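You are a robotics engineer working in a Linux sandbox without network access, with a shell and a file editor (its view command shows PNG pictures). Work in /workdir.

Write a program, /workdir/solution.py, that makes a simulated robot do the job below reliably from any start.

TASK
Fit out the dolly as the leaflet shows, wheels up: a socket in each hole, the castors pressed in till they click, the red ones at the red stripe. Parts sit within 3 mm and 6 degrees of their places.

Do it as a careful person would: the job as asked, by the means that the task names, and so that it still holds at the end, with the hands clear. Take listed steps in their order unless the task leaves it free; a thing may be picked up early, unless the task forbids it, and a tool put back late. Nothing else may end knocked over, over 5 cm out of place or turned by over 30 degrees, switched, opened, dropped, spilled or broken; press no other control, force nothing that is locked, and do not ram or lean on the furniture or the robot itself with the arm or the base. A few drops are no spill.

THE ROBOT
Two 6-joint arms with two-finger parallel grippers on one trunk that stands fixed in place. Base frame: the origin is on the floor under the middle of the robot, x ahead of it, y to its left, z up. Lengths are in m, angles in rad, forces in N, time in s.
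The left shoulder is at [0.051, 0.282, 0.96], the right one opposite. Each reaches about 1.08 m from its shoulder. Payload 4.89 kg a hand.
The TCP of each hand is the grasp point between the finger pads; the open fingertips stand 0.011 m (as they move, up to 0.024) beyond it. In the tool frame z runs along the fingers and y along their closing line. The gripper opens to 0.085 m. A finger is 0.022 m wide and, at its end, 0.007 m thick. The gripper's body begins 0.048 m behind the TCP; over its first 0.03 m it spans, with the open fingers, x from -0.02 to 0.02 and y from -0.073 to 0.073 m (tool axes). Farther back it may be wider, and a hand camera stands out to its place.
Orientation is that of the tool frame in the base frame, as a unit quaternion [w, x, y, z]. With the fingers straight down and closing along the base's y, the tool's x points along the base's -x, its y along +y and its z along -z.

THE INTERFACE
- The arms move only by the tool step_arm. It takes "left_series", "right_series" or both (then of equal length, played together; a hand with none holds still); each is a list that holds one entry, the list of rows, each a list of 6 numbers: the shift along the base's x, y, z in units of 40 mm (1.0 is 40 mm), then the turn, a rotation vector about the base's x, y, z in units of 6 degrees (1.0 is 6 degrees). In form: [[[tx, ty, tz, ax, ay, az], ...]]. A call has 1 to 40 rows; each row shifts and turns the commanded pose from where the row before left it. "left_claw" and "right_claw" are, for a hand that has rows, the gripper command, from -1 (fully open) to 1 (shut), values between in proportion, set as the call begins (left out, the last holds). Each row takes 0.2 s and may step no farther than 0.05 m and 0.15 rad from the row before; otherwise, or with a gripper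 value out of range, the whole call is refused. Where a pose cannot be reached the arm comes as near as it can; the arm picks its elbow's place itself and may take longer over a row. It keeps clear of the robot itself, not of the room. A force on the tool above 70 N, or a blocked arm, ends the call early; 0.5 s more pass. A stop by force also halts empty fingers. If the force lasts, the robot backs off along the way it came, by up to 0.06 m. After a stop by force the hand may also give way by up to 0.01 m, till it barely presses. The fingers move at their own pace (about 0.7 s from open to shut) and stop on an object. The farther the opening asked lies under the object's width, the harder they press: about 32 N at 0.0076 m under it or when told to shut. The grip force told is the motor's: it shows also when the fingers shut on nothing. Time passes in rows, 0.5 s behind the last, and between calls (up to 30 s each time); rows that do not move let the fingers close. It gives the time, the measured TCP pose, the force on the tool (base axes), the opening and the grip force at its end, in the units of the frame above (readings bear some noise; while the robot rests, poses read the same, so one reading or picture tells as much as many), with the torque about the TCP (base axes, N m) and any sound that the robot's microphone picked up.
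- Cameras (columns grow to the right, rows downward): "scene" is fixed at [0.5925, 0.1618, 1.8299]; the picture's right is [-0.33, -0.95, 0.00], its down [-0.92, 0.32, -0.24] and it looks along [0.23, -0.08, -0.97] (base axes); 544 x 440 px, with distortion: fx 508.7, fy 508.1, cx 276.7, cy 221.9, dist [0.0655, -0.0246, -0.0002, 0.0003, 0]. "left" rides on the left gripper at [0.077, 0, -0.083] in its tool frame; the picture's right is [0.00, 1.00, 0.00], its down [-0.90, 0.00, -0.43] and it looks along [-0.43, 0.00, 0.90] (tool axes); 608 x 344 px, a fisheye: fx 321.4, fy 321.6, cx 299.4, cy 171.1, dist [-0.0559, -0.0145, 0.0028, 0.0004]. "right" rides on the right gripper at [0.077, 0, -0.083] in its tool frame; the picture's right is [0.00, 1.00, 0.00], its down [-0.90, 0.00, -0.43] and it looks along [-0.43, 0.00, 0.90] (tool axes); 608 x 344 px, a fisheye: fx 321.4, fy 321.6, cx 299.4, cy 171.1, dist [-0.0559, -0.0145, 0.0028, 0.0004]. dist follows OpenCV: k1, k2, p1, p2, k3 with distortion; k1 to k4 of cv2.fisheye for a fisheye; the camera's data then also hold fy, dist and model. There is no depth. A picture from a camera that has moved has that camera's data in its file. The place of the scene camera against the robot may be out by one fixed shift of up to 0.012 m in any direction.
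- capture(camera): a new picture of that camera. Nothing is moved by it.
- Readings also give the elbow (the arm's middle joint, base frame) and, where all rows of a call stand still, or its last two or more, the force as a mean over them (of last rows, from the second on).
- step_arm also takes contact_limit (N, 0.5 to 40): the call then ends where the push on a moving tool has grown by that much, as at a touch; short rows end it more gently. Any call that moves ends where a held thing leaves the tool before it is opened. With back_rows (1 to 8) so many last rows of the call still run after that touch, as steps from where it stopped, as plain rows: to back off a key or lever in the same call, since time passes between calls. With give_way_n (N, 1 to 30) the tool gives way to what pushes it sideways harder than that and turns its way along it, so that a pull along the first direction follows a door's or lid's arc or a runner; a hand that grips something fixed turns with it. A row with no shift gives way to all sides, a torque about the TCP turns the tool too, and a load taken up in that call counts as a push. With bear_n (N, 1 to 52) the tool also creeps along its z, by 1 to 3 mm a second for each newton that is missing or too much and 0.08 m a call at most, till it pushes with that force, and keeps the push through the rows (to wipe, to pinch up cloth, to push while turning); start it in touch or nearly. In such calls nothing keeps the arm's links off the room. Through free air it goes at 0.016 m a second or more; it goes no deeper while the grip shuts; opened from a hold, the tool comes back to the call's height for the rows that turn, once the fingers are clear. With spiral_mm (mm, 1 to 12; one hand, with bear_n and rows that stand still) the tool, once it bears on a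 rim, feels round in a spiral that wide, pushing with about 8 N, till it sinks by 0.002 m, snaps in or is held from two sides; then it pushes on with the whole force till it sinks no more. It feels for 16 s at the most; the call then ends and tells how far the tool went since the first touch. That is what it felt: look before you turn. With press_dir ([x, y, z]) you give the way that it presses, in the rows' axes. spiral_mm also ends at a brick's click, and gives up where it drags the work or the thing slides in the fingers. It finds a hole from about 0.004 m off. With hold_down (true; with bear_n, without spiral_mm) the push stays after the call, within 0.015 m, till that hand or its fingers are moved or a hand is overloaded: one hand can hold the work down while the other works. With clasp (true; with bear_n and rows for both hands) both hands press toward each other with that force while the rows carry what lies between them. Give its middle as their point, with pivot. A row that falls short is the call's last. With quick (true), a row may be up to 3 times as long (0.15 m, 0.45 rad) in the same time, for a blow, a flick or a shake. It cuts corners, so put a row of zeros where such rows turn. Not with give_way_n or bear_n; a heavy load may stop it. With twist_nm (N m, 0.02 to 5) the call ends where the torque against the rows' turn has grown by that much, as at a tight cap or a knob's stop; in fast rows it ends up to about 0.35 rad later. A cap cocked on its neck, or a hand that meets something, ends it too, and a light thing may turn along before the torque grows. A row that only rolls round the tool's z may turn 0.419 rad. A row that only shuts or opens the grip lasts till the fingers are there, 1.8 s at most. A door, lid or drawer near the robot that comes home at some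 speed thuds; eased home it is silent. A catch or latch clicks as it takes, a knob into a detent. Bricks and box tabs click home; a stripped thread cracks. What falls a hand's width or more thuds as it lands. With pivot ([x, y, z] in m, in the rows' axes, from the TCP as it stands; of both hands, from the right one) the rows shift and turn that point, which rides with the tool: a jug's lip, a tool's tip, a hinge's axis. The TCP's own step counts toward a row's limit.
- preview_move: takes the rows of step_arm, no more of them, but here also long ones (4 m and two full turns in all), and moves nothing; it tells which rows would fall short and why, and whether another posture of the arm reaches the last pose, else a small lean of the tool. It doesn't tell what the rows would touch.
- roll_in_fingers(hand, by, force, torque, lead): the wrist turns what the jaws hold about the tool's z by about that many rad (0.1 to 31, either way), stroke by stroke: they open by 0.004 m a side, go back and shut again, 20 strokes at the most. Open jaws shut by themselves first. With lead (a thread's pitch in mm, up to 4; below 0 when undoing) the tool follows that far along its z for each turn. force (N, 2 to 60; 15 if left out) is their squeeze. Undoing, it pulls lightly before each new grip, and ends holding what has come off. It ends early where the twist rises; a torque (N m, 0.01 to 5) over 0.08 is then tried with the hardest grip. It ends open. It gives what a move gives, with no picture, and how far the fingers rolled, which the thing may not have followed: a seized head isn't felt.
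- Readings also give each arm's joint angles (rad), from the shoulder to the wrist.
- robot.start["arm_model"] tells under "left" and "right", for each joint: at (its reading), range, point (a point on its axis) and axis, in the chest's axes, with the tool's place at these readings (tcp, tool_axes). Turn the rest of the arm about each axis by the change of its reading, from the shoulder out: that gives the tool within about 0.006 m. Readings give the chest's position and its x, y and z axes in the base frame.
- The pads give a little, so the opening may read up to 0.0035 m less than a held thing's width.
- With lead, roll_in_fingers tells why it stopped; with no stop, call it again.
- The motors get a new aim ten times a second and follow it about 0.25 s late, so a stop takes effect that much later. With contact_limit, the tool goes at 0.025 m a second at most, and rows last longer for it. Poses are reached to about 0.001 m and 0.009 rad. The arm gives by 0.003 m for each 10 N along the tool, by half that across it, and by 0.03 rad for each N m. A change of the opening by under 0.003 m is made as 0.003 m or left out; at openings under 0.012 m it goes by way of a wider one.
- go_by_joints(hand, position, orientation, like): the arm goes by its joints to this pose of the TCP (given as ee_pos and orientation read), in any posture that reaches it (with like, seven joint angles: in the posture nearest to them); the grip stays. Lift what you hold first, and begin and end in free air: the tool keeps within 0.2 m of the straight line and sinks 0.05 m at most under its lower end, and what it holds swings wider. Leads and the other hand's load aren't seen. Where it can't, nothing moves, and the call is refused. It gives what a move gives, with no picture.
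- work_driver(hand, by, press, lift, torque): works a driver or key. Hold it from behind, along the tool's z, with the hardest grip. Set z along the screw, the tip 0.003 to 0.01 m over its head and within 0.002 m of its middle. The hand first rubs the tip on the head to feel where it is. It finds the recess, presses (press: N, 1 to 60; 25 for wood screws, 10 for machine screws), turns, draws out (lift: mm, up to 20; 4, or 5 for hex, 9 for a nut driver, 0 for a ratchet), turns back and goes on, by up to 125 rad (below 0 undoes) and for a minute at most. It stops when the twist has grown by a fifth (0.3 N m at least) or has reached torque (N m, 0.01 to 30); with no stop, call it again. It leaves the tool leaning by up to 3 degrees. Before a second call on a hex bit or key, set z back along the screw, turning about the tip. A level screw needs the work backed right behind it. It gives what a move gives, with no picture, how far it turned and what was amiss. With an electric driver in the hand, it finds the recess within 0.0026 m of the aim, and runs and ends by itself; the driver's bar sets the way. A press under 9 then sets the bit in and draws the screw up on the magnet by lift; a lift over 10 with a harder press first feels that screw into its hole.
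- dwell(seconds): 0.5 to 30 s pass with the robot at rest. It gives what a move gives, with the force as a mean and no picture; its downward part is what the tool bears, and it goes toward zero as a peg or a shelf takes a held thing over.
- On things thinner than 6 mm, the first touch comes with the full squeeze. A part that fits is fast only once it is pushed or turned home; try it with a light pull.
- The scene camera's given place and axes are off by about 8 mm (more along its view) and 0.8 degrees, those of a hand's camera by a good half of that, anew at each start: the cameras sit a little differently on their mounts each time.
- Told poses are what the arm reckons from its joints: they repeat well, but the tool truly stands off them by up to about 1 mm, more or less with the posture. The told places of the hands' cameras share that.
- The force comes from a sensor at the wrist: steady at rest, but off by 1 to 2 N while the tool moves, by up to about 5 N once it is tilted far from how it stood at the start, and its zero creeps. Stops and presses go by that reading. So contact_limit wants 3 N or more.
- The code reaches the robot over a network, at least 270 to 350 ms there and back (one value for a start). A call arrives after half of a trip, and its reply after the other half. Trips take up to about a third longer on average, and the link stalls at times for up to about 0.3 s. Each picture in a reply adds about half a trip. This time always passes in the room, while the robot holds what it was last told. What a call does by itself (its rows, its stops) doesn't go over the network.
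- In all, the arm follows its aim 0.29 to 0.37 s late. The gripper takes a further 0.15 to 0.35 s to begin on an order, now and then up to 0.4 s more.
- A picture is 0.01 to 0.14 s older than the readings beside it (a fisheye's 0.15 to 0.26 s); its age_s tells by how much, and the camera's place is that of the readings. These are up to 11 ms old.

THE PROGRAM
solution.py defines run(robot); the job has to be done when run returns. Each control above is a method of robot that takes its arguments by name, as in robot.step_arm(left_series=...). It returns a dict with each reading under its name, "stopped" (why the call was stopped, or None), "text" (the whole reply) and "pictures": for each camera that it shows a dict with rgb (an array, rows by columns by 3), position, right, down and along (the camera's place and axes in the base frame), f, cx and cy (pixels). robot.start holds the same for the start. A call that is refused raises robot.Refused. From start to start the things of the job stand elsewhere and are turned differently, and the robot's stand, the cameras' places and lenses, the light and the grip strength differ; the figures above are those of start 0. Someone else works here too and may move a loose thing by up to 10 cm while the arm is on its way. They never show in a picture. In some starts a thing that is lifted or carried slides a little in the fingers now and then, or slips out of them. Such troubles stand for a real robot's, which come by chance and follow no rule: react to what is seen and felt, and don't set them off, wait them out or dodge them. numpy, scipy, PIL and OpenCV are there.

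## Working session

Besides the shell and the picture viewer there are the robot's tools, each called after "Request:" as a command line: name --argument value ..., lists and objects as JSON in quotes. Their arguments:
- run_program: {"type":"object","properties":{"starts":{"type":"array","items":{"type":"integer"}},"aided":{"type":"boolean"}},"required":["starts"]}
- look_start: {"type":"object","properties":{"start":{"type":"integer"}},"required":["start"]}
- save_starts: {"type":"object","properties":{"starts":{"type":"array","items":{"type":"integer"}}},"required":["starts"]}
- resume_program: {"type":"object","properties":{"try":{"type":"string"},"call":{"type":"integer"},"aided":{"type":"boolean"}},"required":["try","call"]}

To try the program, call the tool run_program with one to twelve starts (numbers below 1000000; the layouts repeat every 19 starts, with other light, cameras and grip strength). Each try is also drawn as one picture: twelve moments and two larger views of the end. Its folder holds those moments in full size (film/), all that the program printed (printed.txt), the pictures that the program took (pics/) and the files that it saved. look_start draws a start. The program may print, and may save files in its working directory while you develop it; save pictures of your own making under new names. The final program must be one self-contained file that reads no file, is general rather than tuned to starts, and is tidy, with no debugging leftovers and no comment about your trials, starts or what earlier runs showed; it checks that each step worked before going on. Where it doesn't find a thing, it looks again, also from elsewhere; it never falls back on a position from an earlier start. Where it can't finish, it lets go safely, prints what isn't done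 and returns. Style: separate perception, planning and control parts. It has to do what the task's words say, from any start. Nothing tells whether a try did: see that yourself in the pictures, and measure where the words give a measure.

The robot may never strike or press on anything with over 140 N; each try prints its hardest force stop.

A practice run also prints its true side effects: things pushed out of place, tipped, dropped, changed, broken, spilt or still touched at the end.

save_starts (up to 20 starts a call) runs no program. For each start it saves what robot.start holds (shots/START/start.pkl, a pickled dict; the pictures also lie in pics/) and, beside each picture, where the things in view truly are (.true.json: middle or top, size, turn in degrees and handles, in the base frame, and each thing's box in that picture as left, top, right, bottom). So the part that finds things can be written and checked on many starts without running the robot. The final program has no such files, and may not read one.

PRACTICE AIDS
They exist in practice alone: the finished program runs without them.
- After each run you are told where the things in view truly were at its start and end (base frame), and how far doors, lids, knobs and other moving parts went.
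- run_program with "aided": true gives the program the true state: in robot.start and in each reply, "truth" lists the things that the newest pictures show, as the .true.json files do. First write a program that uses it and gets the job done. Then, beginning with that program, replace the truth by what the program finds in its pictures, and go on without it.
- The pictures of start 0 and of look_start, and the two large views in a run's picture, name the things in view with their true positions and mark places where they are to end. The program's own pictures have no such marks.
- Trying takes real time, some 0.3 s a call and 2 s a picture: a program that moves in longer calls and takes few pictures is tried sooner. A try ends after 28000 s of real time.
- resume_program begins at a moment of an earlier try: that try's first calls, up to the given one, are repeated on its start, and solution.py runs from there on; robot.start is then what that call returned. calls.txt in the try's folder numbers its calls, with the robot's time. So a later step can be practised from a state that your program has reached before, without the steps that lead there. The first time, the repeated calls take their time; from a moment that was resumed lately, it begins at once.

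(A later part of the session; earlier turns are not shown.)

```bash
cd /workdir; cat src/a_models.py src/c_planning.py
```

```text
"""Fit out the box dolly: a socket into each hole of the deck, then the grey and the red castors.

The file has five parts:
  models      the shapes of the board, the kit and the hand
  perception  finds the board and the parts in the pictures and measures their poses
  planning    kinematics, clearances, paths, and the grasps that bring a part to its place
  control     moves one arm
  the job     takes the leaflet's steps in their order and checks each of them

Lengths are in metres, angles in radians, forces in newtons. A pose is a 4 x 4 matrix.
"""
from dataclasses import dataclass, field
from functools import cached_property, lru_cache
from itertools import product

import cv2
import numpy as np
from scipy.spatial import ConvexHull, cKDTree
from scipy.spatial.transform import Rotation

# =====================================================================================
# Models
# =====================================================================================

X, Y, Z = np.eye(3)
DEGREE = np.pi / 180
RANDOM = np.random.default_rng(0)


def length(vectors):
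    return np.sqrt((vectors * vectors).sum(-1))


def unit(vectors):
    return vectors / np.maximum(length(vectors), 1e-12)[..., None]


def frame(rotation=np.eye(3), place=(0, 0, 0)):
    rotation, place = np.asarray(rotation), np.asarray(place)
    pose = np.zeros(np.broadcast_shapes(rotation.shape[:-2], place.shape[:-1]) + (4, 4))
    pose[..., :3, :3], pose[..., :3, 3], pose[..., 3, 3] = rotation, place, 1
    return pose


def shift(offset):
    return frame(place=offset)


def turn(axis, angle=1.0):
    """Turn about an axis through the origin; without an angle the axis is a rotation vector."""
    vectors = np.asarray(axis) * np.asarray(angle, float)[..., None]
    matrices = Rotation.from_rotvec(vectors.reshape(-1, 3)).as_matrix()
    return frame(matrices.reshape(vectors.shape + (3,)))


def twist(steps, centre=np.zeros(3)):
    """A shift (first three numbers) and a turn about the centre (last three)."""
    return shift(steps[..., :3] + centre) @ turn(steps[..., 3:]) @ shift(-centre)


def inverse(pose):
    back = np.swapaxes(pose[..., :3, :3], -1, -2)
    return frame(back, -(back @ pose[..., :3, 3:])[..., 0])


def moved(pose, points):
    """Points (n x 3) as one pose or each of many poses carries them."""
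    return points @ np.swapaxes(pose[..., :3, :3], -1, -2) + pose[..., None, :3, 3]


def spot(pose, point):
    """One point as one pose or each of many poses carries it."""
    return pose[..., :3, :3] @ point + pose[..., :3, 3]


def turn_between(first, second):
    """The rotation vector, in the outer frame, that turns the first pose like the second."""
    change = second[..., :3, :3] @ np.swapaxes(first[..., :3, :3], -1, -2)
    return Rotation.from_matrix(change.reshape(-1, 3, 3)).as_rotvec().reshape(change.shape[:-1])


def tilt(direction):
    return np.arccos(np.clip(direction[..., 2], -1, 1))


def even_points(count):
    """Points that cover the unit square evenly, however many of the first ones are taken."""
    return (0.5 + np.arange(count)[:, None] * np.array([0.75487767, 0.56984029])) % 1


def even_directions(count):
    height = 1 - (2 * np.arange(count) + 1) / count
    around = np.arange(count) * np.pi * (3 - np.sqrt(5))
    return np.c_[np.sqrt(1 - height ** 2)[:, None] * np.c_[np.cos(around), np.sin(around)], height]


def block(x, y, z):
    """An upright box, as its low and its high corner."""
    return np.sort([x, y, z], axis=1).T.astype(float)


def corners(box):
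    return np.array(list(product(*box.T)))


def box_gaps(points, boxes):
    """Signed distance of the points from each box; the boxes run along the first axis."""
    boxes = boxes.astype(np.float32).reshape(boxes.shape + (1,) * (points.ndim - 1))
    x, y, z = (np.maximum(boxes[:, 0, axis] - values, values - boxes[:, 1, axis])
               for axis, values in enumerate(np.moveaxis(points, -1, 0).astype(np.float32, order="C")))
    outside = np.sqrt(sum(np.maximum(beyond, 0) ** 2 for beyond in (x, y, z)))
    return outside + np.minimum(np.maximum(np.maximum(x, y), z), 0)


def lathe(profile, sides, centre=(0, 0, 0), axis=2):
    """Corners of a round body with the given (radius, height) rings."""
    around = np.arange(sides) * 2 * np.pi / sides
    rings = [np.c_[radius * np.cos(around), radius * np.sin(around), np.full(sides, height)]
             for radius, height in profile]
    return np.concatenate(rings)[:, [0, 1, 2] if axis == 2 else [0, 2, 1]] + centre


def prism(outline, across):
    return np.array([(x, y, z) for x, z in outline for y in across])


GREEN, WOOD, RED, GREY, DARK, STEEL, WHITE, HOLE, BENCH, UNKNOWN = range(10)


class Solid:
    """A convex piece of one colour, with sample points along its edges."""

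    def __init__(self, points, colour, creased=True, spacing=0.002):
        hull = ConvexHull(points)
        self.corners, self.colour, self.faces = points, colour, points[hull.simplices]
        self.planes = np.unique(hull.equations.round(6) + 0.0, axis=0)
        self.middle = (points.min(0) + points.max(0)) / 2
        self.radius = length(points - self.middle).max()

        face, corner = np.nonzero(hull.neighbors > np.arange(len(self.faces))[:, None])
        sides = hull.equations[np.c_[face, hull.neighbors[face, corner]]]
        bend = (sides[:, 0, :3] * sides[:, 1, :3]).sum(1)
        start = self.faces[face, (corner + 1) % 3]
        along = self.faces[face, (corner + 2) % 3] - start
        counts = np.maximum(1, np.round(length(along) / spacing)).astype(int) * (bend < 1 - 1e-6)
        edge = np.repeat(np.arange(len(counts)), counts)
        share = (np.arange(len(edge)) - (np.cumsum(counts) - counts)[edge] + 0.5) / counts[edge]
        self.edge_points = start[edge] + share[:, None] * along[edge]
        self.edge_tangents = unit(along[edge])
        self.edge_sides = sides[edge]
        self.edge_creased = (bend[edge] < 0.55) & creased

    def entry(self, origins, rays):
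        """How far along its unit direction each ray enters; infinite where it misses."""
        reach = np.full(len(rays), np.inf)
        to_middle = self.middle - origins
        near = (to_middle ** 2).sum(-1) - (to_middle * rays).sum(-1) ** 2 < self.radius ** 2
        if near.any():
            origins = origins if origins.ndim == 1 else origins[near]
            slope = rays[near] @ self.planes[:, :3].T + 1e-12
            meeting = -(origins @ self.planes[:, :3].T + self.planes[:, 3]) / slope
            enter = np.where(slope < 0, meeting, -np.inf).max(1)
            leave = np.where(slope > 0, meeting, np.inf).min(1)
            reach[near] = np.where((enter < leave) & (enter > 0), enter, np.inf)
        return reach


class Shape:
    """A rigid thing made of convex pieces."""

    SIGHT_DIRECTIONS = even_directions(240)
    SIGHT_POINTS = 240

    def __init__(self, solids):
        self.solids = solids
        self.corners = np.concatenate([solid.corners for solid in solids])
        self.middle = (self.corners.min(0) + self.corners.max(0)) / 2
        self.radius = length(self.corners - self.middle).max()
        self.edge_points = np.concatenate([solid.edge_points for solid in solids])
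        self.edge_tangents = np.concatenate([solid.edge_tangents for solid in solids])
        self.edge_sides = np.concatenate([solid.edge_sides for solid in solids])
        self.edge_creased = np.concatenate([solid.edge_creased for solid in solids])

    def cast(self, origins, rays):
        """Distance to the first piece that each ray meets, and that piece's colour."""
        reach = np.array([solid.entry(origins, rays) for solid in self.solids])
        return reach.min(0), np.array([solid.colour for solid in self.solids])[reach.argmin(0)]

    def hides(self, eye, points):
        return self.cast(eye, unit(points - eye))[0] < length(points - eye) - 0.0005

    def outline(self, eye):
        """Indices of the edge points that show as edges from there."""
        facing = self.edge_sides @ np.append(eye, 1) > 0
        shown = np.nonzero((facing[:, 0] != facing[:, 1]) | (facing[:, 0] & self.edge_creased))[0]
        return shown[~self.hides(eye, self.edge_points[shown])]

    @cached_property
    def skin(self):
        """Points about 4 mm apart that stand for the shape in checks of clearance."""
        points = self.edge_points[np.argsort(-length(self.edge_points - self.middle))]
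        return points[np.unique(np.floor(points / 0.004), axis=0, return_index=True)[1]]

    @cached_property
    def sights(self):
        """For each sight direction: points spread over what shows, their colours, and its area."""
        points, colours, areas = [], [], []
        for direction in self.SIGHT_DIRECTIONS:
            axes = np.linalg.svd(direction[None])[2][1:]
            flat = self.corners @ axes.T
            size = np.ptp(flat, axis=0)
            origins = (flat.min(0) + even_points(4 * self.SIGHT_POINTS) * size) @ axes + direction
            reach, colour = self.cast(origins, np.broadcast_to(-direction, origins.shape))
            hits = np.nonzero(np.isfinite(reach))[0]
            areas.append(size.prod() * len(hits) / len(origins))
            hits = np.resize(hits, self.SIGHT_POINTS)
            points.append(origins[hits] - reach[hits, None] * direction)
            colours.append(colour[hits])
        return np.array(points, np.float32), np.array(colours), np.array(areas)


def hole_mouth(centre, radius):
    return Solid(lathe([(radius, 0), (radius, 0.0001)], 24, centre), HOLE, False, 0.003)


# The board's frame: origin on the mat under the deck's middle, x to the right, y away from the
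# robot. The deck's frame is the same, but with x toward the red stripe.
SIGNS = list(product((-1, 1), (1, -1)))
MAT_BLOCK = block((-0.43, 0.43), (-0.17, 0.17), (-0.012, 0))
DECK_BLOCK = block((-0.145, 0.145), (-0.1, 0.1), (0, 0.028))
STRIPE_BLOCK = block((0.122, 0.141), (-0.045, 0.045), (0.028, 0.0281))
RACK_BLOCKS = [block((side * (x - 0.022), side * (x + 0.022)), (-0.08, 0.07), (0, height))
               for x, height in ((0.215, 0.01), (0.31, 0.03)) for side in (-1, 1)]
STOP_BLOCKS = [block(sx * np.array(x), sy * np.array(y), (0, 0.005)) for sx, sy in SIGNS
               for x, y in (((0.114, 0.136), (0.101, 0.111)), ((0.146, 0.156), (0.069, 0.091)))]
DECK_HOLES = np.array([(0.108 * sx, 0.066 * sy, 0.028) for sx, sy in SIGNS])
SOCKET_RACK_HOLES = np.array([(0.215 * sx, 0.045 * sy - 0.005, 0.01) for sx, sy in SIGNS])
CASTOR_RACK_HOLES = np.array([(0.31 * sx, 0.045 * sy - 0.005, 0.03) for sx, sy in SIGNS])
HOLES = np.r_[DECK_HOLES, SOCKET_RACK_HOLES, CASTOR_RACK_HOLES]
BENCH_BLOCK = block((-0.65, 0.57), (-0.205, 0.7), (-0.7, -0.012))
FIXED_BLOCKS = np.array([BENCH_BLOCK, MAT_BLOCK, DECK_BLOCK] + RACK_BLOCKS + STOP_BLOCKS)
KEEP_OUT_BLOCKS = np.array([block((-0.27, 0.27), (0.19, 0.5), (-0.1, 0.12)),  # the leaflet's foot
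                            block((-0.27, 0.27), (0.225, 0.5), (0.1, 0.28)),  # its top leans back
                            block((-0.65, 0.6), (0.34, 0.7), (-0.1, 0.12)),  # stores at the back
                            block((-1.0, -0.64), (-1.0, 1.0), (-0.7, 1.5))])  # the side wall

BOARD = Shape([Solid(corners(MAT_BLOCK), GREEN, spacing=0.01)]
              + [Solid(corners(box), WOOD, spacing=0.005) for box in RACK_BLOCKS + STOP_BLOCKS]
              + [hole_mouth(centre, 0.0083) for centre in SOCKET_RACK_HOLES]
              + [hole_mouth(centre, 0.0052) for centre in CASTOR_RACK_HOLES])
BENCH_TOP = Shape([Solid(corners(block((-0.6, 0.55), (-0.2, 0.19), (-0.03, -0.012))), BENCH, spacing=1)])
DECK = Shape([Solid(corners(DECK_BLOCK), WOOD, spacing=0.005),
              Solid(corners(STRIPE_BLOCK), RED, False, 0.004)]
             + [hole_mouth(centre, 0.0078) for centre in DECK_HOLES])

# A part's frame: origin on the face that it sits on, z up. A castor's wheel trails along x.
FLANGE_RADIUS, FLANGE_HEIGHT, BODY_RADIUS, BODY_LENGTH = 0.014, 0.009, 0.0075, 0.0205
WHEEL_CENTRE, WHEEL_RADIUS = np.array([0.013, 0, 0.04]), 0.025
FORK_WIDTH, STEM_RADIUS, STEM_LENGTH = 0.032, 0.005, 0.0265
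CROWN = lathe([(0.016, 0.0027), (0.016, 0.009)], 32)
COLLAR = lathe([(0.0124, 0), (0.0124, 0.0035)], 32)


def socket_shape():
    return Shape([
        Solid(lathe([(FLANGE_RADIUS, 0), (FLANGE_RADIUS, FLANGE_HEIGHT)], 40), WHITE),
        Solid(lathe([(BODY_RADIUS, -BODY_LENGTH), (BODY_RADIUS, 0.001)], 24), WHITE),
        hole_mouth((0, 0, FLANGE_HEIGHT), 0.0069),
        hole_mouth((0, 0, -BODY_LENGTH - 0.0001), 0.006)])


def castor_shape(colour):
    tyre = [(WHEEL_RADIUS - inset, side * half) for side in (-1, 1)
            for inset, half in ((0.002, 0.01), (0.0006, 0.0094), (0, 0.008))]
    tip = [(STEM_RADIUS, 0.005), (0.0043, 0.0024), (0.0022, 0.0005), (0.0005, 0)]
    stem = [(STEM_RADIUS, 0.001)] + [(radius, rise - STEM_LENGTH) for radius, rise in tip]
    fork = [(-0.0136, 0.009), (0.0157, 0.009), (0.0217, 0.0423), (0.0169, 0.0479), (0.0069, 0.0469)]
    lever = [(0.0153, 0.008), (0.0147, 0.012), (0.0492, 0.0172), (0.0498, 0.0132)]
    solids = [Solid(lathe(tyre, 40, WHEEL_CENTRE, axis=1), colour, False),
              Solid(lathe([(0.016, -0.0106), (0.016, 0.0106)], 32, WHEEL_CENTRE, axis=1), DARK),
              Solid(CROWN, STEEL),
              Solid(COLLAR, STEEL, False),
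              Solid(lathe(stem, 20), STEEL, False),
              Solid(corners(block((-0.0136, 0.0157), (-0.0158, 0.0158), (0.009, 0.012))), STEEL, False)]
    solids += [Solid(prism(fork, side * (FORK_WIDTH / 2 - np.array([0, 0.003]))), STEEL, False)
               for side in (-1, 1)]
    if colour == RED:
        solids.append(Solid(prism(lever, (-0.0087, 0.0087)), RED))
    return Shape(solids)


@dataclass(frozen=True, eq=False)
class Kind:
    """A kind of part: its mark is the colour, and the centre the point, that it is spotted by."""
    name: str
    count: int
    shape: Shape
    mark: int
    centre: np.ndarray
    shank: float
    least_support: float  # the share of its edges that shows at the least; steel mirrors its setting

    def discord(self, first, second):
        """How far two poses of such a part lie apart; a socket's turn does not count."""
        landmarks = np.array([self.centre, 0 * Z, -self.shank * Z])
        return length(moved(first, landmarks) - moved(second, landmarks)).max(-1)


SOCKET = Kind("socket", 4, socket_shape(), WHITE, FLANGE_HEIGHT / 2 * Z, BODY_LENGTH, 0.48)
GREY_CASTOR = Kind("grey castor", 2, castor_shape(GREY), GREY, WHEEL_CENTRE, STEM_LENGTH, 0.37)
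RED_CASTOR = Kind("red castor", 2, castor_shape(RED), RED, WHEEL_CENTRE, STEM_LENGTH, 0.37)
KINDS = (SOCKET, GREY_CASTOR, RED_CASTOR)  # in the leaflet's order


@dataclass(eq=False)
class Part:
    """One part of the kit, with the views that show it. A held part is posed in the tool's frame."""
    kind: Kind
    pose: np.ndarray
    views: list = field(default_factory=list)

    @property
    def centre(self):
        return spot(self.pose, self.kind.centre)
< truncated lines 325-516 >
...e):
    """The lowest roomy way between two poses: up, across as the joints would turn, and down."""
    best, best_gap = None, 0.002
    for rise, straight in product((0, 0.025, 0.05, 0.08, 0.12, 0.17), (True, False)):
        ends = np.array([start, goal])
        ends[:, 2, 3] = np.maximum(ends[:, 2, 3], ends[:, 2, 3].min() + rise)
        across = chain.links(np.linspace(*chain.joints(ends), 48))[3]
        if straight:
            across[:, :3, :3] = np.concatenate([ends[:1], across[1:-1], ends[1:]])[:, :3, :3]
            across[:, :3, 3] = np.linspace(*ends[:, :3, 3], len(across))
        path = np.concatenate([line(start, ends[0], 4), across, line(ends[1], goal, 4)])
        gaps = path_gaps(chain, room, path, opening, load)
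        if gaps is None:
            continue
        from_ends = np.minimum(length(path[:, :3, 3] - start[:3, 3]) + Room.FAR - gaps[0],
                               length(path[:, :3, 3] - goal[:3, 3]) + Room.FAR - gaps[-1])
        allowance = np.maximum(Room.FAR - gaps[[0, -1]].min() - from_ends / 3, 0)
        gap = (gaps + allowance).min()
        if gap > best_gap:
            best, best_gap = path, gap
        if gap > 0.9 * Room.FAR:
            break
    return best


# The tool pointing down with its camera on the robot's side, in the board's frame.
POINTING_DOWN = frame(np.array([-Y, -X, -Z]).T)


def viewpoints(chain, room, target, distance, lean, roll):
    """Free poses from which the camera sees the target, those most like the wish first.

    The wish is the tool's lean away from the robot and its roll, both in degrees.
    """
    changes = np.array(list(product((0, 12, 24, 36, -12), (0, 15, -15), (0, 25, -25))))
    leans, sways, rolls = ((changes + (lean, 0, roll * chain.sign)) * DEGREE).T
    tools = room.board @ turn(X, leans) @ turn(Y, sways) @ POINTING_DOWN @ turn(Z, rolls)
    aim = spot(CAMERA_MOUNT, distance * unit(Z - 0.08 * Y))
    tools[:, :3, 3] += target - spot(tools, aim)
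    joints = chain.joints(tools)
    costs = length(changes / (20, 20, 40)) + chain.strain(joints)
    gaps = np.minimum(room.hand_gaps(tools, WIDE_OPEN), room.arm_gaps(chain, joints))
    return [tools[k] for k in np.argsort(costs) if np.isfinite(costs[k]) and gaps[k] > 0.015]


def resting_pose(chain):
    """Fingers down, drawn back from the bench on the arm's own side."""
    return frame(np.diag([-1.0, 1, -1]), (0.42, 0.3 * chain.sign, 1.06))


PLAY = 0.006  # how much wider than a part the fingers open at the least
BACK_OFF, LIFT = 0.07, 0.045


@dataclass
class Grasps:
    """Ways to hold a part: the tool's poses in its frame, the widths held, and what each costs.

    Only in an exact grasp does the camera see enough of the part to steer it into a hole.
    """
    tools: np.ndarray
    widths: np.ndarray
    costs: np.ndarray
    exact: np.ndarray


def pinch(centre, closing, width, lean, roll, depth):
    """The tool's pose with the fingertips `depth` beyond the centre; unleant it points down."""
    across = np.cross(closing, -Z)
    axes = frame(np.array([unit(across), closing, np.cross(unit(across), closing)]).T, centre)
    return axes @ turn(Y, lean * DEGREE) @ turn(Z, roll * DEGREE) @ shift((depth - fingertip(width)) * Z)


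def end_to_end(centre, width, side, lean, roll, depth):
    """A pinch along the part's axis, from one of its sides: to get it out of a narrow spot."""
    return shift(centre) @ turn(X, side * np.pi / 2) @ pinch(0 * Z, Y, width, lean, roll, depth)


def socket_pinches():
    """By the flange, by the body, and by the two ends."""
    width = 2 * FLANGE_RADIUS
    for lean, depth in product(range(-90, 91, 10), (0, 0.002, 0.005, 0.008)):
        cost = 0.5 * (depth < 0.002) + ramp(abs(lean), 0, 60)
        yield pinch(SOCKET.centre, Y, width, lean, 0, depth), width, cost, True
    width = 2 * BODY_RADIUS
    for lean, depth in product(range(90, 271, 15), (0.002, 0.005)):
        yield pinch(-0.012 * Z, Y, width, lean, 0, depth), width, 1.0, False
    width = FLANGE_HEIGHT + BODY_LENGTH
    for roll, depth in product((0, 180), (0, 0.002)):
        yield end_to_end((FLANGE_HEIGHT - width / 2) * Z, width, 1, 0, roll, depth), width, 1.0, False


def castor_pinches():
    """By the wheel's tread, by the fork's sides, and from the wheel to the crown beside the stem."""
    width = 2 * WHEEL_RADIUS
    for slant, lean, roll, depth in product(range(-60, 61, 15), range(-90, 91, 15), (0, 180),
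                                            (0.004, 0.009, 0.015)):
        closing = turn(Y, slant * DEGREE)[:3, 0]
        cost = ramp(abs(slant), 0, 65) + ramp(-depth, -0.015, -0.001) * np.cos(lean * DEGREE)
        yield pinch(WHEEL_CENTRE, closing, width, lean, roll, depth), width, cost, True
    for lean, roll, depth in product(range(-120, 121, 15), (0, 180), (0.006, 0.012, 0.018)):
        cost = 0.3 + ramp(-depth, -0.018, -0.002)
        yield pinch(WHEEL_CENTRE, Y, FORK_WIDTH, lean, roll, depth), FORK_WIDTH, cost, False
    for (slant, aside), side, lean, roll, depth in product(
            ((0, 0.0065), (35, -0.003), (50, 0.005)), (-1, 1), range(-30, 31, 15), (0, 180), (0.004, 0.009)):
        axes = shift(WHEEL_CENTRE) @ turn(Y, slant * DEGREE)
        width = WHEEL_RADIUS - moved(inverse(axes), np.r_[CROWN, COLLAR])[:, 2].min()
        tool = axes @ end_to_end((aside, 0, WHEEL_RADIUS - width / 2), width, side, lean, roll, depth)
        yield tool, width, 0.7 + ramp(-depth, -0.009, 0), False


@lru_cache(maxsize=None)
def grasps_for(kind):
    """The pinches in which only the pads touch the part."""
    def fits(tool, width, *_):
        points = moved(inverse(tool), kind.shape.skin)
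        points[:, 1] = np.abs(points[:, 1])
        shut = box_gaps(points, hand_blocks(round(width * 1000))).min(1)
        coming = box_gaps(points + np.array([0, 0.02])[:, None, None] * Z,
                          hand_blocks(round((width + PLAY) * 1000)))
        return shut[0] > -0.0005 and shut[1:].min() > 0.003 and coming.min() > 0.002

    pinches = socket_pinches() if kind is SOCKET else castor_pinches()
    return Grasps(*map(np.array, zip(*(pinch for pinch in pinches if fits(*pinch)))))


@dataclass(eq=False)
class Station:
    """Where a part is taken or left: its pose, and whether it stands in a hole there."""
    kind: Kind
    pose: np.ndarray
    in_hole: bool = False
    drop: float = 0.0  # from how high the part may be let go, to keep the fingers off the ground
    pressed: bool = False

    @property
    def poses(self):
        """All the poses that are as good: a socket may be turned about its axis."""
        return self.pose @ turn(Z, np.arange(0, 360, 15 if self.kind is SOCKET else 360) * DEGREE)

    @property
    def hover(self):
        """The shift from here to where the part is clear of the hole or the ground."""
        return shift(((self.kind.shank if self.in_hole else 0.012) + 0.012) * Z)

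    def shares_hole_with(self, pose):
        return (self.in_hole and length(pose[:3, 3] - self.pose[:3, 3]) < 0.006
                and tilt(pose[:3, 2]) < 10 * DEGREE)

    def stances(self, chains, room, grasps, least_gap=0.0012):
        """For each arm and grasp: what it costs to hold the part here, and the tool's best pose."""
        poses = self.poses
        tools = (poses @ grasps.tools[:, None]).reshape(-1, 4, 4)
        widths = np.repeat(grasps.widths, len(poses))
        costs = np.full((len(chains), len(tools)), np.inf)
        usable = np.repeat(grasps.exact | (not self.in_hole), len(poses)) & (tools[:, 2, 2] < 0.1)
        for width in np.unique(widths[usable]):
            chosen = np.nonzero(usable & (widths == width))[0]
            rises = self.rises(tools[chosen], width)
            tools[chosen, 2, 3] += rises
            chosen, rises = chosen[rises <= self.drop], rises[rises <= self.drop]
            costs[:, chosen] = 80 * rises + stance_costs(chains, room, tools[chosen], width, least_gap)
        costs += ramp(tilt(-tools[:, :3, 2]), 0.35, 0.95 if self.pressed else 1.5)
        costs = costs.reshape(len(chains), -1, len(poses))
        best = costs.argmin(-1) + np.arange(costs.shape[1]) * len(poses)
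        return costs.min(-1), tools[best]

    def rises(self, tools, width):
        if not self.drop:
            return np.zeros(len(tools))
        lowest = moved(tools, hand_corners(round(width * 1000)))
        ground = self.pose[2, 3] if self.in_hole else moved(self.pose, self.kind.shape.skin)[:, 2].min()
        return np.maximum(ground + 0.0025 - lowest[..., 2].min(1), 0)


def stance_costs(chains, room, tools, width, least_gap):
    """For each arm and pose: the cost of coming in open, shutting and lifting, or the reverse."""
    back, up = shift(-BACK_OFF * Z), shift(LIFT * Z)
    joints = [chain.joints(np.array([tools, tools @ back, up @ tools])) for chain in chains]
    costs = np.array([chain.strain(angles).max(0) for chain, angles in zip(chains, joints)])
    gaps = np.where(np.isfinite(costs).any(0), Room.FAR, -1)
    checks = [(tools, width + PLAY), (tools, width), (shift(0.02 * Z) @ tools, width),
              (up @ tools, width), (tools @ shift(-0.025 * Z), width + PLAY), (tools @ back, width + PLAY)]
    for poses, opening in checks:
        left = gaps > least_gap
        if left.any():
            gaps[left] = np.minimum(gaps[left], room.hand_gaps(poses[left], opening))
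    for cost, chain, angles in zip(costs, chains, joints):
        left = (gaps > least_gap) & np.isfinite(cost)
        left[left] = room.arm_gaps(chain, angles[:2, left]).min(0) > 0.005
        cost[~left] = np.inf
    return costs + ramp(-gaps, -0.009, -0.0015)


def free_spots(room):
    """Flat spots on the deck and on the mat where a part may be laid down."""
    spots = moved(room.board, np.array([(0, -0.02, DECK_BLOCK[1, 2])]
                                       + [(0.385 * x, -0.065 * y, 0) for x, y in SIGNS]))
    return spots[room.tree.query(spots + 0.015 * Z)[0] > 0.05]


def lying_stations(kind, room):
    """The part on its side, turned every way, on each free spot."""
    slopes = (72, 96) if kind is SOCKET else (90, -90)
    for ground, slope, angle in product(free_spots(room)[:3], slopes, range(0, 360, 45)):
        pose = turn(Z, angle * DEGREE) @ turn(X, slope * DEGREE) @ shift(-kind.shape.middle)
        pose = shift(ground - moved(pose, kind.shape.skin)[:, 2].min() * Z) @ pose
        if room.part_gaps(kind, (shift(0.012 * Z) @ pose)[None])[0] > 0.008:
            yield Station(kind, pose, drop=0.004)


def standing_stations(kind, room, seats):
    """A castor standing, turned every way, in each of those holes that is free."""
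    poses = [frame((room.board @ turn(Z, angle * DEGREE))[:3, :3], seat)
             for seat, angle in product(seats, range(0, 360, 30)) if kind is not SOCKET]
    return [Station(kind, pose, in_hole=True) for pose in poses
            if room.part_gaps(kind, (shift((kind.shank + 0.008) * Z) @ pose)[None])[0] > 0.005]


class Route:
    """The cheapest way to bring a part to one of the goals, by way of the stops where need be."""

    REGRASP_COST = 1.0

    def __init__(self, chains, room, part, goals, stops=(), shunned=()):
        self.part, self.goals, self.stations = part, goals, [*goals, *stops]
        grasps = grasps_for(part.kind)
        costs = np.array([station.stances(chains, room, grasps)[0] + 1.0 * (not station.in_hole)
                          for station in self.stations])
        self.remaining = np.r_[np.zeros(len(goals)), np.full(len(stops), np.inf)]
        for _ in range(3):
            onward = (costs + self.remaining[:, None, None]).min(0) + grasps.costs
            self.remaining[len(goals):] = (costs + onward).min((1, 2))[len(goals):] + self.REGRASP_COST
        totals, tools = Station(part.kind, part.pose).stances(chains, room, grasps)
        for failed in shunned:
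            totals += 2 * np.exp(-(length(turn_between(tools, failed)) / 0.4) ** 2
                                 - (length(tools[..., :3, 3] - failed[:3, 3]) / 0.03) ** 2)
        totals += onward
        choices = list(zip(*np.unravel_index(np.argsort(totals, axis=None)[:20], totals.shape)))
        turnable = ((arm, k) for arm, k in choices if totals[arm, k] < totals.min() + 1.5
                    and np.isfinite(costs[0, arm, k]) and goals[0].pressed
                    and goals[0].shares_hole_with(part.pose)
                    and swivel_path(chains[arm], room, tools[arm, k], goals[0].pose @ grasps.tools[k],
                                    part.pose[:3, 3], grasps.widths[k]) is not None)
        self.arm, k = next(turnable, choices[0])
        self.cost, self.width, self.exact = totals.min(), grasps.widths[k], grasps.exact[k]
        self.grasp = inverse(part.pose) @ tools[self.arm, k]

    def destinations(self, chain, room, load):
        """Where the part can go as it is really held, best first: (cost, station, the tool's pose)."""
        grasps = Grasps(*map(np.array, ([inverse(load.pose)], [self.width], [0], [self.exact])))
        options = []
        for station, remaining in zip(self.stations, self.remaining):
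            if np.isfinite(remaining):
                costs, tools = station.stances([chain], room, grasps, least_gap=-0.0005)
                options.append((costs[0, 0] + remaining + (not station.in_hole), station, tools[0, 0]))
        return sorted((option for option in options if np.isfinite(option[0])), key=lambda option: option[0])


def hinders(part, kind, place):
    """Whether a part lies where one of that kind has to come down to its place."""
    way = moved(shift(np.outer((0, 0.02, 0.04), Z)) @ place, kind.shape.skin).reshape(-1, 3)
    return cKDTree(way).query(moved(part.pose, part.kind.shape.skin))[0].min() < 0.008


def best_opening(room, tool, width):
    """The opening that leaves the fingers most room both from the part and from other things."""
    poses = tool @ shift(np.outer((0, -0.02, -0.04), Z))
    return max((min(width + play, WIDE_OPEN) for play in (0.013, 0.011, 0.009, PLAY)),
               key=lambda opening: min((opening - width) / 2, room.hand_gaps(poses, opening).min()))


def swivel_path(chain, room, start, goal, axis_point, opening):
    """The way from one pose to another by turning about an upright axis, or None."""
    angle = turn_between(start, goal)[2]
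    for sweep in (angle, angle - np.copysign(2 * np.pi, angle)):
        path = twist(np.outer(np.linspace(0, sweep, 36), [0, 0, 0, 0, 0, 1]), axis_point) @ start
        gaps = path_gaps(chain, room, path, opening)
        if gaps is not None and gaps.min() > 0.002 and np.isfinite(chain.strain(chain.joints(path))).all():
            return path
    return None


def same_grasp(part, tool, grasp):
    """The tool's pose for a grasp on a part measured anew; a socket's turn does not count."""
    spins = turn(Z, np.arange(0, 360, 0.5 if part.kind is SOCKET else 360) * DEGREE)
    tools = part.pose @ spins @ grasp
    return tools[length(turn_between(tools, tool)).argmin()]
```

```bash
cd /workdir; sed -n 322,371p src/a_models.py; sed -n 1,150p src/c_planning.py
```

```text
    @property
    def centre(self):
        return spot(self.pose, self.kind.centre)


# The hand, in the tool's frame.
WIDE_OPEN = 0.085
CAMERA_MOUNT = frame(unit(np.array([[0, 1, 0], [-0.9028, 0, -0.43], [-0.43, 0, 0.9028]])).T,
                     (0.077, 0, -0.083))


def fingertip(opening):
    """How far beyond the tool's origin the fingers end; they swing forward as they shut."""
    return np.sqrt(0.0575 ** 2 - (opening / 2 - 0.0055) ** 2) - 0.033


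@lru_cache(maxsize=None)
def hand_blocks(millimetres):
    """Boxes round the +y half of the hand at that opening, the pad first."""
    y, z = millimetres / 2000, fingertip(millimetres / 1000)
    return np.array([block((-0.011, 0.011), (y, y + 0.007), (z - 0.0375, z)),
                     block((-0.009, 0.009), (y + 0.005, y + 0.0135), (z - 0.04, z - 0.006)),
                     block((-0.015, 0.015), (y, y + 0.031), (z - 0.056, z - 0.037)),
                     block((-0.02, 0.02), (0, max(0.065, y + 0.031)), (-0.1, z - 0.052)),
                     block((-0.038, 0.038), (0, 0.038), (-0.2, -0.098)),
                     block((0.038, 0.096), (0, 0.015), (-0.12, -0.078)),
                     block((-0.054, -0.03), (0, 0.015), (-0.117, -0.079))])


def both_halves(boxes):
    return [corners(box) * (1, side, 1) for box in boxes for side in (-1, 1)]


@lru_cache(maxsize=None)
def hand_corners(millimetres):
    return np.concatenate(both_halves(hand_blocks(millimetres)))


@lru_cache(maxsize=None)
def pad_shape(millimetres):
    return Shape([Solid(points, GREY) for points in both_halves(hand_blocks(millimetres)[:1])])


@lru_cache(maxsize=None)
def finger_shape(millimetres):
    """All that the fingers may cover in their own camera's picture."""
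    margin = np.array([[-0.0015, -0.0005, 0], [0.0015, 0.002, 0.0015]])
    boxes = hand_blocks(millimetres)[:4] + margin
    boxes[3, 0, 1] = 0.011  # the camera looks through between the fingers' links
    return Shape([Solid(points, DARK, spacing=0.1) for points in both_halves(boxes)])


# =====================================================================================
# Planning
# =====================================================================================

def ramp(value, free, full):
    """0 up to `free`, 1 at `full`, rising with the square between and beyond."""
    return np.maximum((value - free) / (full - free), 0) ** 2


class Chain:
    """Kinematics of one arm: a turret, three parallel joints, and a wrist of two.

    The right arm is the mirror image of the left one.
    """

    UPPER_ARM, FOREARM, OFFSET, WRIST, HAND = 0.425, 0.392, 0.134, 0.1, 0.242

    def __init__(self, start, side):
        model = start["arm_model"][side]
        chest = frame(np.array(start["chest axes"]).T, start["chest position"])
        self.side = side
        self.sign = 1 if side == "left" else -1
        self.mirror = np.diag([1.0, self.sign, 1, 1])
        self.foot = shift(spot(chest, np.array(model["point"][0]))) @ self.mirror
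        self.limits = np.delete(model["range"], 2, axis=0)

    def joints(self, tools):
        """Joint angles with the elbow up; beyond its reach the arm is given as stretched."""
        local = inverse(self.foot) @ tools @ self.mirror
        wrist = spot(local, -self.HAND * Z)
        span = np.maximum(length(wrist[..., :2]), self.OFFSET)
        heading = np.arctan2(wrist[..., 1], wrist[..., 0]) + np.arcsin(self.OFFSET / span)
        local = turn(Z, -heading) @ local
        along = local[..., :3, 2]
        pitch = np.arctan2(-along[..., 0], -along[..., 2])
        swing = np.arcsin(np.clip(along[..., 1], -1, 1))
        link = turn(Y, pitch)[..., :3, 0]
        roll = np.arctan2((local[..., :3, 1] * link).sum(-1), -(local[..., :3, 0] * link).sum(-1))
        end = spot(local, -self.HAND * Z) - self.WRIST * link
        square = end[..., 0] ** 2 + end[..., 2] ** 2 - self.UPPER_ARM ** 2 - self.FOREARM ** 2
        elbow = np.arccos(np.clip(square / (2 * self.UPPER_ARM * self.FOREARM), -1, 1))
        shoulder = np.arctan2(end[..., 0], end[..., 2]) - np.arctan2(
            self.FOREARM * np.sin(elbow), self.UPPER_ARM + self.FOREARM * np.cos(elbow))
        return np.stack([-heading, shoulder, elbow, shoulder + elbow - pitch,
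                         swing + np.pi / 2, -roll], -1)

    def links(self, joints):
        """Poses at the elbow, at the forearm's end, at the wrist's middle, and of the tool."""
        turret, shoulder, elbow, bend, swing, roll = np.moveaxis(joints, -1, 0)
        upper = self.foot @ turn(Z, -turret) @ turn(Y, shoulder) @ shift(self.UPPER_ARM * Z)
        fore = upper @ turn(Y, elbow) @ shift(self.FOREARM * Z)
        wrist = fore @ turn(Y, -bend) @ shift((self.WRIST, -self.OFFSET, 0))
        tool = (wrist @ turn(X, swing - np.pi / 2) @ turn(Z, roll) @ turn(Y, np.pi)
                @ shift(self.HAND * Z) @ self.mirror)
        return upper, fore, wrist, tool

    def balls(self, joints):
        """Middles of balls, ARM_RADIUS large, that stand for the arm behind the hand."""
        upper, fore, wrist, _ = self.links(joints)
        return np.stack([spot(upper, -0.04 * Y), spot(upper, -0.13 * Y),
                         spot(fore, -self.FOREARM / 2 * Z), spot(fore, 0 * Z),
                         spot(wrist, -self.WRIST * X), spot(wrist, 0 * Z)], -2)

    def strain(self, joints):
        """How awkward a posture is; infinite where the arm could not be trusted to get there."""
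        room = np.minimum(joints - self.limits[:, 0], self.limits[:, 1] - joints).min(-1)
        elbow, swing = joints[..., 2], np.abs(joints[..., 4] - np.pi / 2)
        cost = ramp(elbow, 0.9, 0.35) + ramp(swing, 0.8, 1.15) + ramp(room, 0.2, 0.05)
        return np.where((elbow > 0.3) & (swing < 1.2) & (room > 0.04), cost, np.inf)

    def can_follow(self, joints):
        inside = (joints > self.limits[:, 0] + 0.01) & (joints < self.limits[:, 1] - 0.01)
        smooth = np.abs(np.diff(joints, axis=0)).max() < 0.5
        return smooth and inside[1:].all() and joints[1:, 2].min() > 0.2


class Room:
    """What the arm has to keep off. Gaps wider than FAR are given as FAR."""

    FAR, ARM_RADIUS = 0.02, 0.07
    RIMS = np.concatenate([solid.edge_points[solid.edge_points[:, 2] > 0.004]
                           for solid in BOARD.solids + DECK.solids if solid.colour == WOOD])

    def __init__(self, board, parts):
        self.board, self.to_board = board, inverse(board)
        skins = [moved(part.pose, part.kind.shape.skin) for part in parts]
        self.points = np.concatenate([moved(board, self.RIMS)] + skins)
        self.tree = cKDTree(self.points)

    def block_gaps(self, poses, points):
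        """For each pose, the least gap between the points that it carries and the fixed things."""
        placed = moved(self.to_board @ poses, points)
        low = np.nonzero(placed[..., 2] < 0.03 + self.FAR)
        gaps = box_gaps(placed, KEEP_OUT_BLOCKS).min((0, 2), initial=self.FAR)
        np.minimum.at(gaps, low[0], box_gaps(placed[low], FIXED_BLOCKS).min(0))
        return gaps

    def hand_gaps(self, tools, opening):
        boxes = hand_blocks(round(opening * 1000))
        gaps = self.block_gaps(tools, hand_corners(round(opening * 1000)))
        middles = spot(tools, -0.07 * Z)
        reach = 0.16 + length(middles - middles.mean(0)).max()
        near = self.points[length(self.points - middles.mean(0)) < reach]
        near = np.c_[near, np.ones(len(near))].astype(np.float32)
        x, y, z = (inverse(tools)[:, axis].astype(np.float32) @ near.T for axis in range(3))
        y = np.abs(y)
        tool, point = np.nonzero((z < boxes[0, 1, 2] + self.FAR) & (y < 0.075 + self.FAR)
                                 & (np.abs(x) < np.where(z < -0.06, 0.1, 0.02) + self.FAR))
        local = np.c_[x[tool, point], y[tool, point], z[tool, point]]
        np.minimum.at(gaps, tool, box_gaps(local, boxes).min(0))
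        return gaps

    def arm_gaps(self, chain, joints):
        balls = chain.balls(joints)
        fixed = box_gaps(moved(self.to_board, balls), np.r_[FIXED_BLOCKS, KEEP_OUT_BLOCKS]).min(0)
        loose = self.tree.query(balls, distance_upper_bound=self.ARM_RADIUS + self.FAR)[0]
        return np.minimum(np.minimum(fixed, loose).min(-1) - self.ARM_RADIUS, self.FAR)

    def part_gaps(self, kind, poses):
        points = kind.shape.skin[::3]
        loose = self.tree.query(moved(poses, points), distance_upper_bound=self.FAR)[0]
        return np.minimum(self.block_gaps(poses, points), loose.min(-1))


def line(first, last, count=12):
    """Poses along the straight way from one pose to another."""
    share = np.linspace(0, 1, count)
    rotation = turn(turn_between(first, last), share)[:, :3, :3] @ first[:3, :3]
    return frame(rotation, first[:3, 3] + share[:, None] * (last[:3, 3] - first[:3, 3]))


def path_gaps(chain, room, path, opening, load=None):
    """Gaps along a path, or None if the arm cannot follow it."""
    joints = chain.joints(path)
    if not chain.can_follow(joints):
        return None
    gaps = np.minimum(room.hand_gaps(path, opening), room.arm_gaps(chain, joints))
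    if load is not None:
        gaps = np.minimum(gaps, room.part_gaps(load.kind, path @ load.pose))
    return gaps


def find_path(chain, room, start, goal, opening, load=None):
    """The lowest roomy way between two poses: up, across as the joints would turn, and down."""
    best, best_gap = None, 0.002
    for rise, straight in product((0, 0.025, 0.05, 0.08, 0.12, 0.17), (True, False)):
        ends = np.array([start, goal])
        ends[:, 2, 3] = np.maximum(ends[:, 2, 3], ends[:, 2, 3].min() + rise)
```

```bash
cd /workdir; cat src/d_control.py
```

```text
# =====================================================================================
# Control
# =====================================================================================

class Arm:
    """One arm with its hand and camera. Moves give True if they ran to their end."""

    ROW_SHIFT, ROW_TURN, MOST_ROWS = 0.04, 6 * DEGREE, 40
    STILL = [0.0] * 6
    STIFFNESS = 3000  # newtons for each metre that the commanded pose lies off, roughly
    TRIES = [radius * turn(Z, 2 * np.pi * step * k / count)[:3, 0]
             for radius, count, step in ((0.0013, 5, 2), (0.0028, 7, 3)) for k in range(count)]

    def __init__(self, robot, side):
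        self.robot, self.side = robot, side
        self.chain = Chain(robot.start, side)
        self.camera = Camera(robot.start["pictures"][side])
        self.sounds = []  # what was heard, with where the hand was then
        self.load = None
        self.drift = np.eye(4)  # the pose that the arm tells, as a change of its true pose
        self.take_readings(robot.start)

    def take_readings(self, reply):
        w, x, y, z = reply[f"{self.side}_orientation"]
        rotation = Rotation.from_quat([x, y, z, w]).as_matrix()
        self.pose = frame(rotation, reply[f"{self.side}_ee_pos"])
        self.force = np.array(reply[f"{self.side}_contact_force"])
        self.opening = float(np.clip(reply[f"{self.side}_grip_width"], 0, WIDE_OPEN))
        self.sounds += [(text, self.pose[:3, 3]) for text in reply["text"].splitlines()
                        if text.startswith("heard")]

    def heard(self, word):
        """Where the hand was at each such sound since this was last asked."""
        places = [place for text, place in self.sounds if word in text]
        self.sounds = [sound for sound in self.sounds if word not in sound[0]]
        return places

    @property
    def height(self):
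        return self.pose[2, 3]

    @property
    def holds(self):
        return self.load is not None and self.opening > 0.005

    def play(self, rows, opening=None, **options):
        if opening is not None:
            options[f"{self.side}_claw"] = float(np.clip(1 - 2 * opening / WIDE_OPEN, -1, 1))
        for first in range(0, len(rows), self.MOST_ROWS):
            series = {f"{self.side}_series": [rows[first:first + self.MOST_ROWS]]}
            reply = self.robot.step_arm(**series, **options)
            self.take_readings(reply)
            if reply["stopped"]:
                return False
        return True

    def follow(self, path, stride=0.035, swing=0.13, **options):
        """Go along the poses, by at most `stride` and `swing` a row, easing in and out."""
        path = np.concatenate([self.pose[None], path])
        effort = np.maximum(length(np.diff(path[:, :3, 3], axis=0)) / stride,
                            length(turn_between(path[:-1], path[1:])) / swing) + 1e-9
        marks = np.r_[0, np.cumsum(effort)]
        pace = np.r_[0.4, np.ones(max(int(np.ceil(marks[-1] - 0.8)), 0)), 0.4]
        index = np.interp(np.r_[0, np.cumsum(pace)] / pace.sum() * marks[-1], marks,
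                          np.arange(len(path)))
        before = np.minimum(index.astype(int), len(path) - 2)
        first, last, share = path[before], path[before + 1], index - before
        poses = turn(turn_between(first, last), share) @ first
        places = first[:, :3, 3] + share[:, None] * (last[:, :3, 3] - first[:, :3, 3])
        rows = np.c_[np.diff(places, axis=0) / self.ROW_SHIFT,
                     turn_between(poses[:-1], poses[1:]) / self.ROW_TURN]
        return self.play(rows.tolist() + [self.STILL] * 2, **options)

    def go(self, pose, **options):
        return self.follow(pose[None], **options)

    def is_at(self, pose):
        return (length(self.pose[:3, 3] - pose[:3, 3]) < 0.004
                and length(turn_between(self.pose, pose)) < 2 * DEGREE)

    def grip(self, opening):
        self.play([self.STILL] * 4, opening)

    def feel_to(self, pose, limit=6.0, stride=0.005):
        """Go straight to a pose, but stop at a touch."""
        return self.go(pose, stride=stride, contact_limit=limit)

    def push(self, *offsets):
        """Shift the commanded pose by each offset in turn, whatever is in the way."""
        rows = []
        for offset in offsets:
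            steps = int(length(offset) / 0.004) + 1
            rows += [[*(offset / steps / self.ROW_SHIFT).tolist(), 0, 0, 0]] * steps + [self.STILL]
        return self.play(rows + [self.STILL] * 2)

    def way_out(self, rest):
        """The level shift that would ease a sideways push on the hand."""
        sideways = (self.force - rest) * (1, 1, 0)
        return unit(sideways) * min(length(sideways) / self.STIFFNESS, 0.002) * (length(sideways) > 1.3)

    def ease_off(self, rest):
        for _ in range(5):
            bearing = max(self.force[2] - rest[2] - 1, 0)
            if bearing < 2 and not self.way_out(rest).any():
                break
            self.push(self.way_out(rest) + bearing / self.STIFFNESS * Z)

    def lower_into(self, floor, inside):
        """Lower the load into a hole, down to the hand's height `floor`. True if it got below `inside`.

        On a slope the hand yields sideways; on a rim or a ledge it tries spots round about.
        """
        rest, centre, tries = self.force, self.pose[:3, 3], iter(self.TRIES)
        for _ in range(20):
            self.feel_to(shift((floor - 0.002 - self.height) * Z) @ self.pose, 4, 0.0025)
            if self.height < floor + 0.003 or not self.holds:
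                break
            self.push(-0.003 * Z)
            if self.way_out(rest).any():
                self.push(self.way_out(rest) + 0.002 * Z)
            elif self.force[2] - rest[2] > 2.5:
                aside = None if self.height < inside else next(tries, None)
                if aside is None:
                    break
                self.push(0.005 * Z, (centre + aside - self.pose[:3, 3]) * (1, 1, 0))
        self.ease_off(rest)
        return self.holds and self.height < inside

    def press_to_click(self, floor):
        """Press the load down, harder step by step. True if it clicks, or bears more than that takes."""
        rest, home = self.force, bool(self.heard("snap"))
        for _ in range(24):
            if home or self.height < floor - 0.012 or not self.push(self.way_out(rest) / 2 - 0.003 * Z):
                break
            home = bool(self.heard("snap")) or self.force[2] - rest[2] > 40
        self.ease_off(rest)
        return home

    def view(self):
        picture = self.robot.capture(camera=self.side)["pictures"][self.side]
        return View(self.camera, picture, self.pose[:3, 3], self.opening)
```

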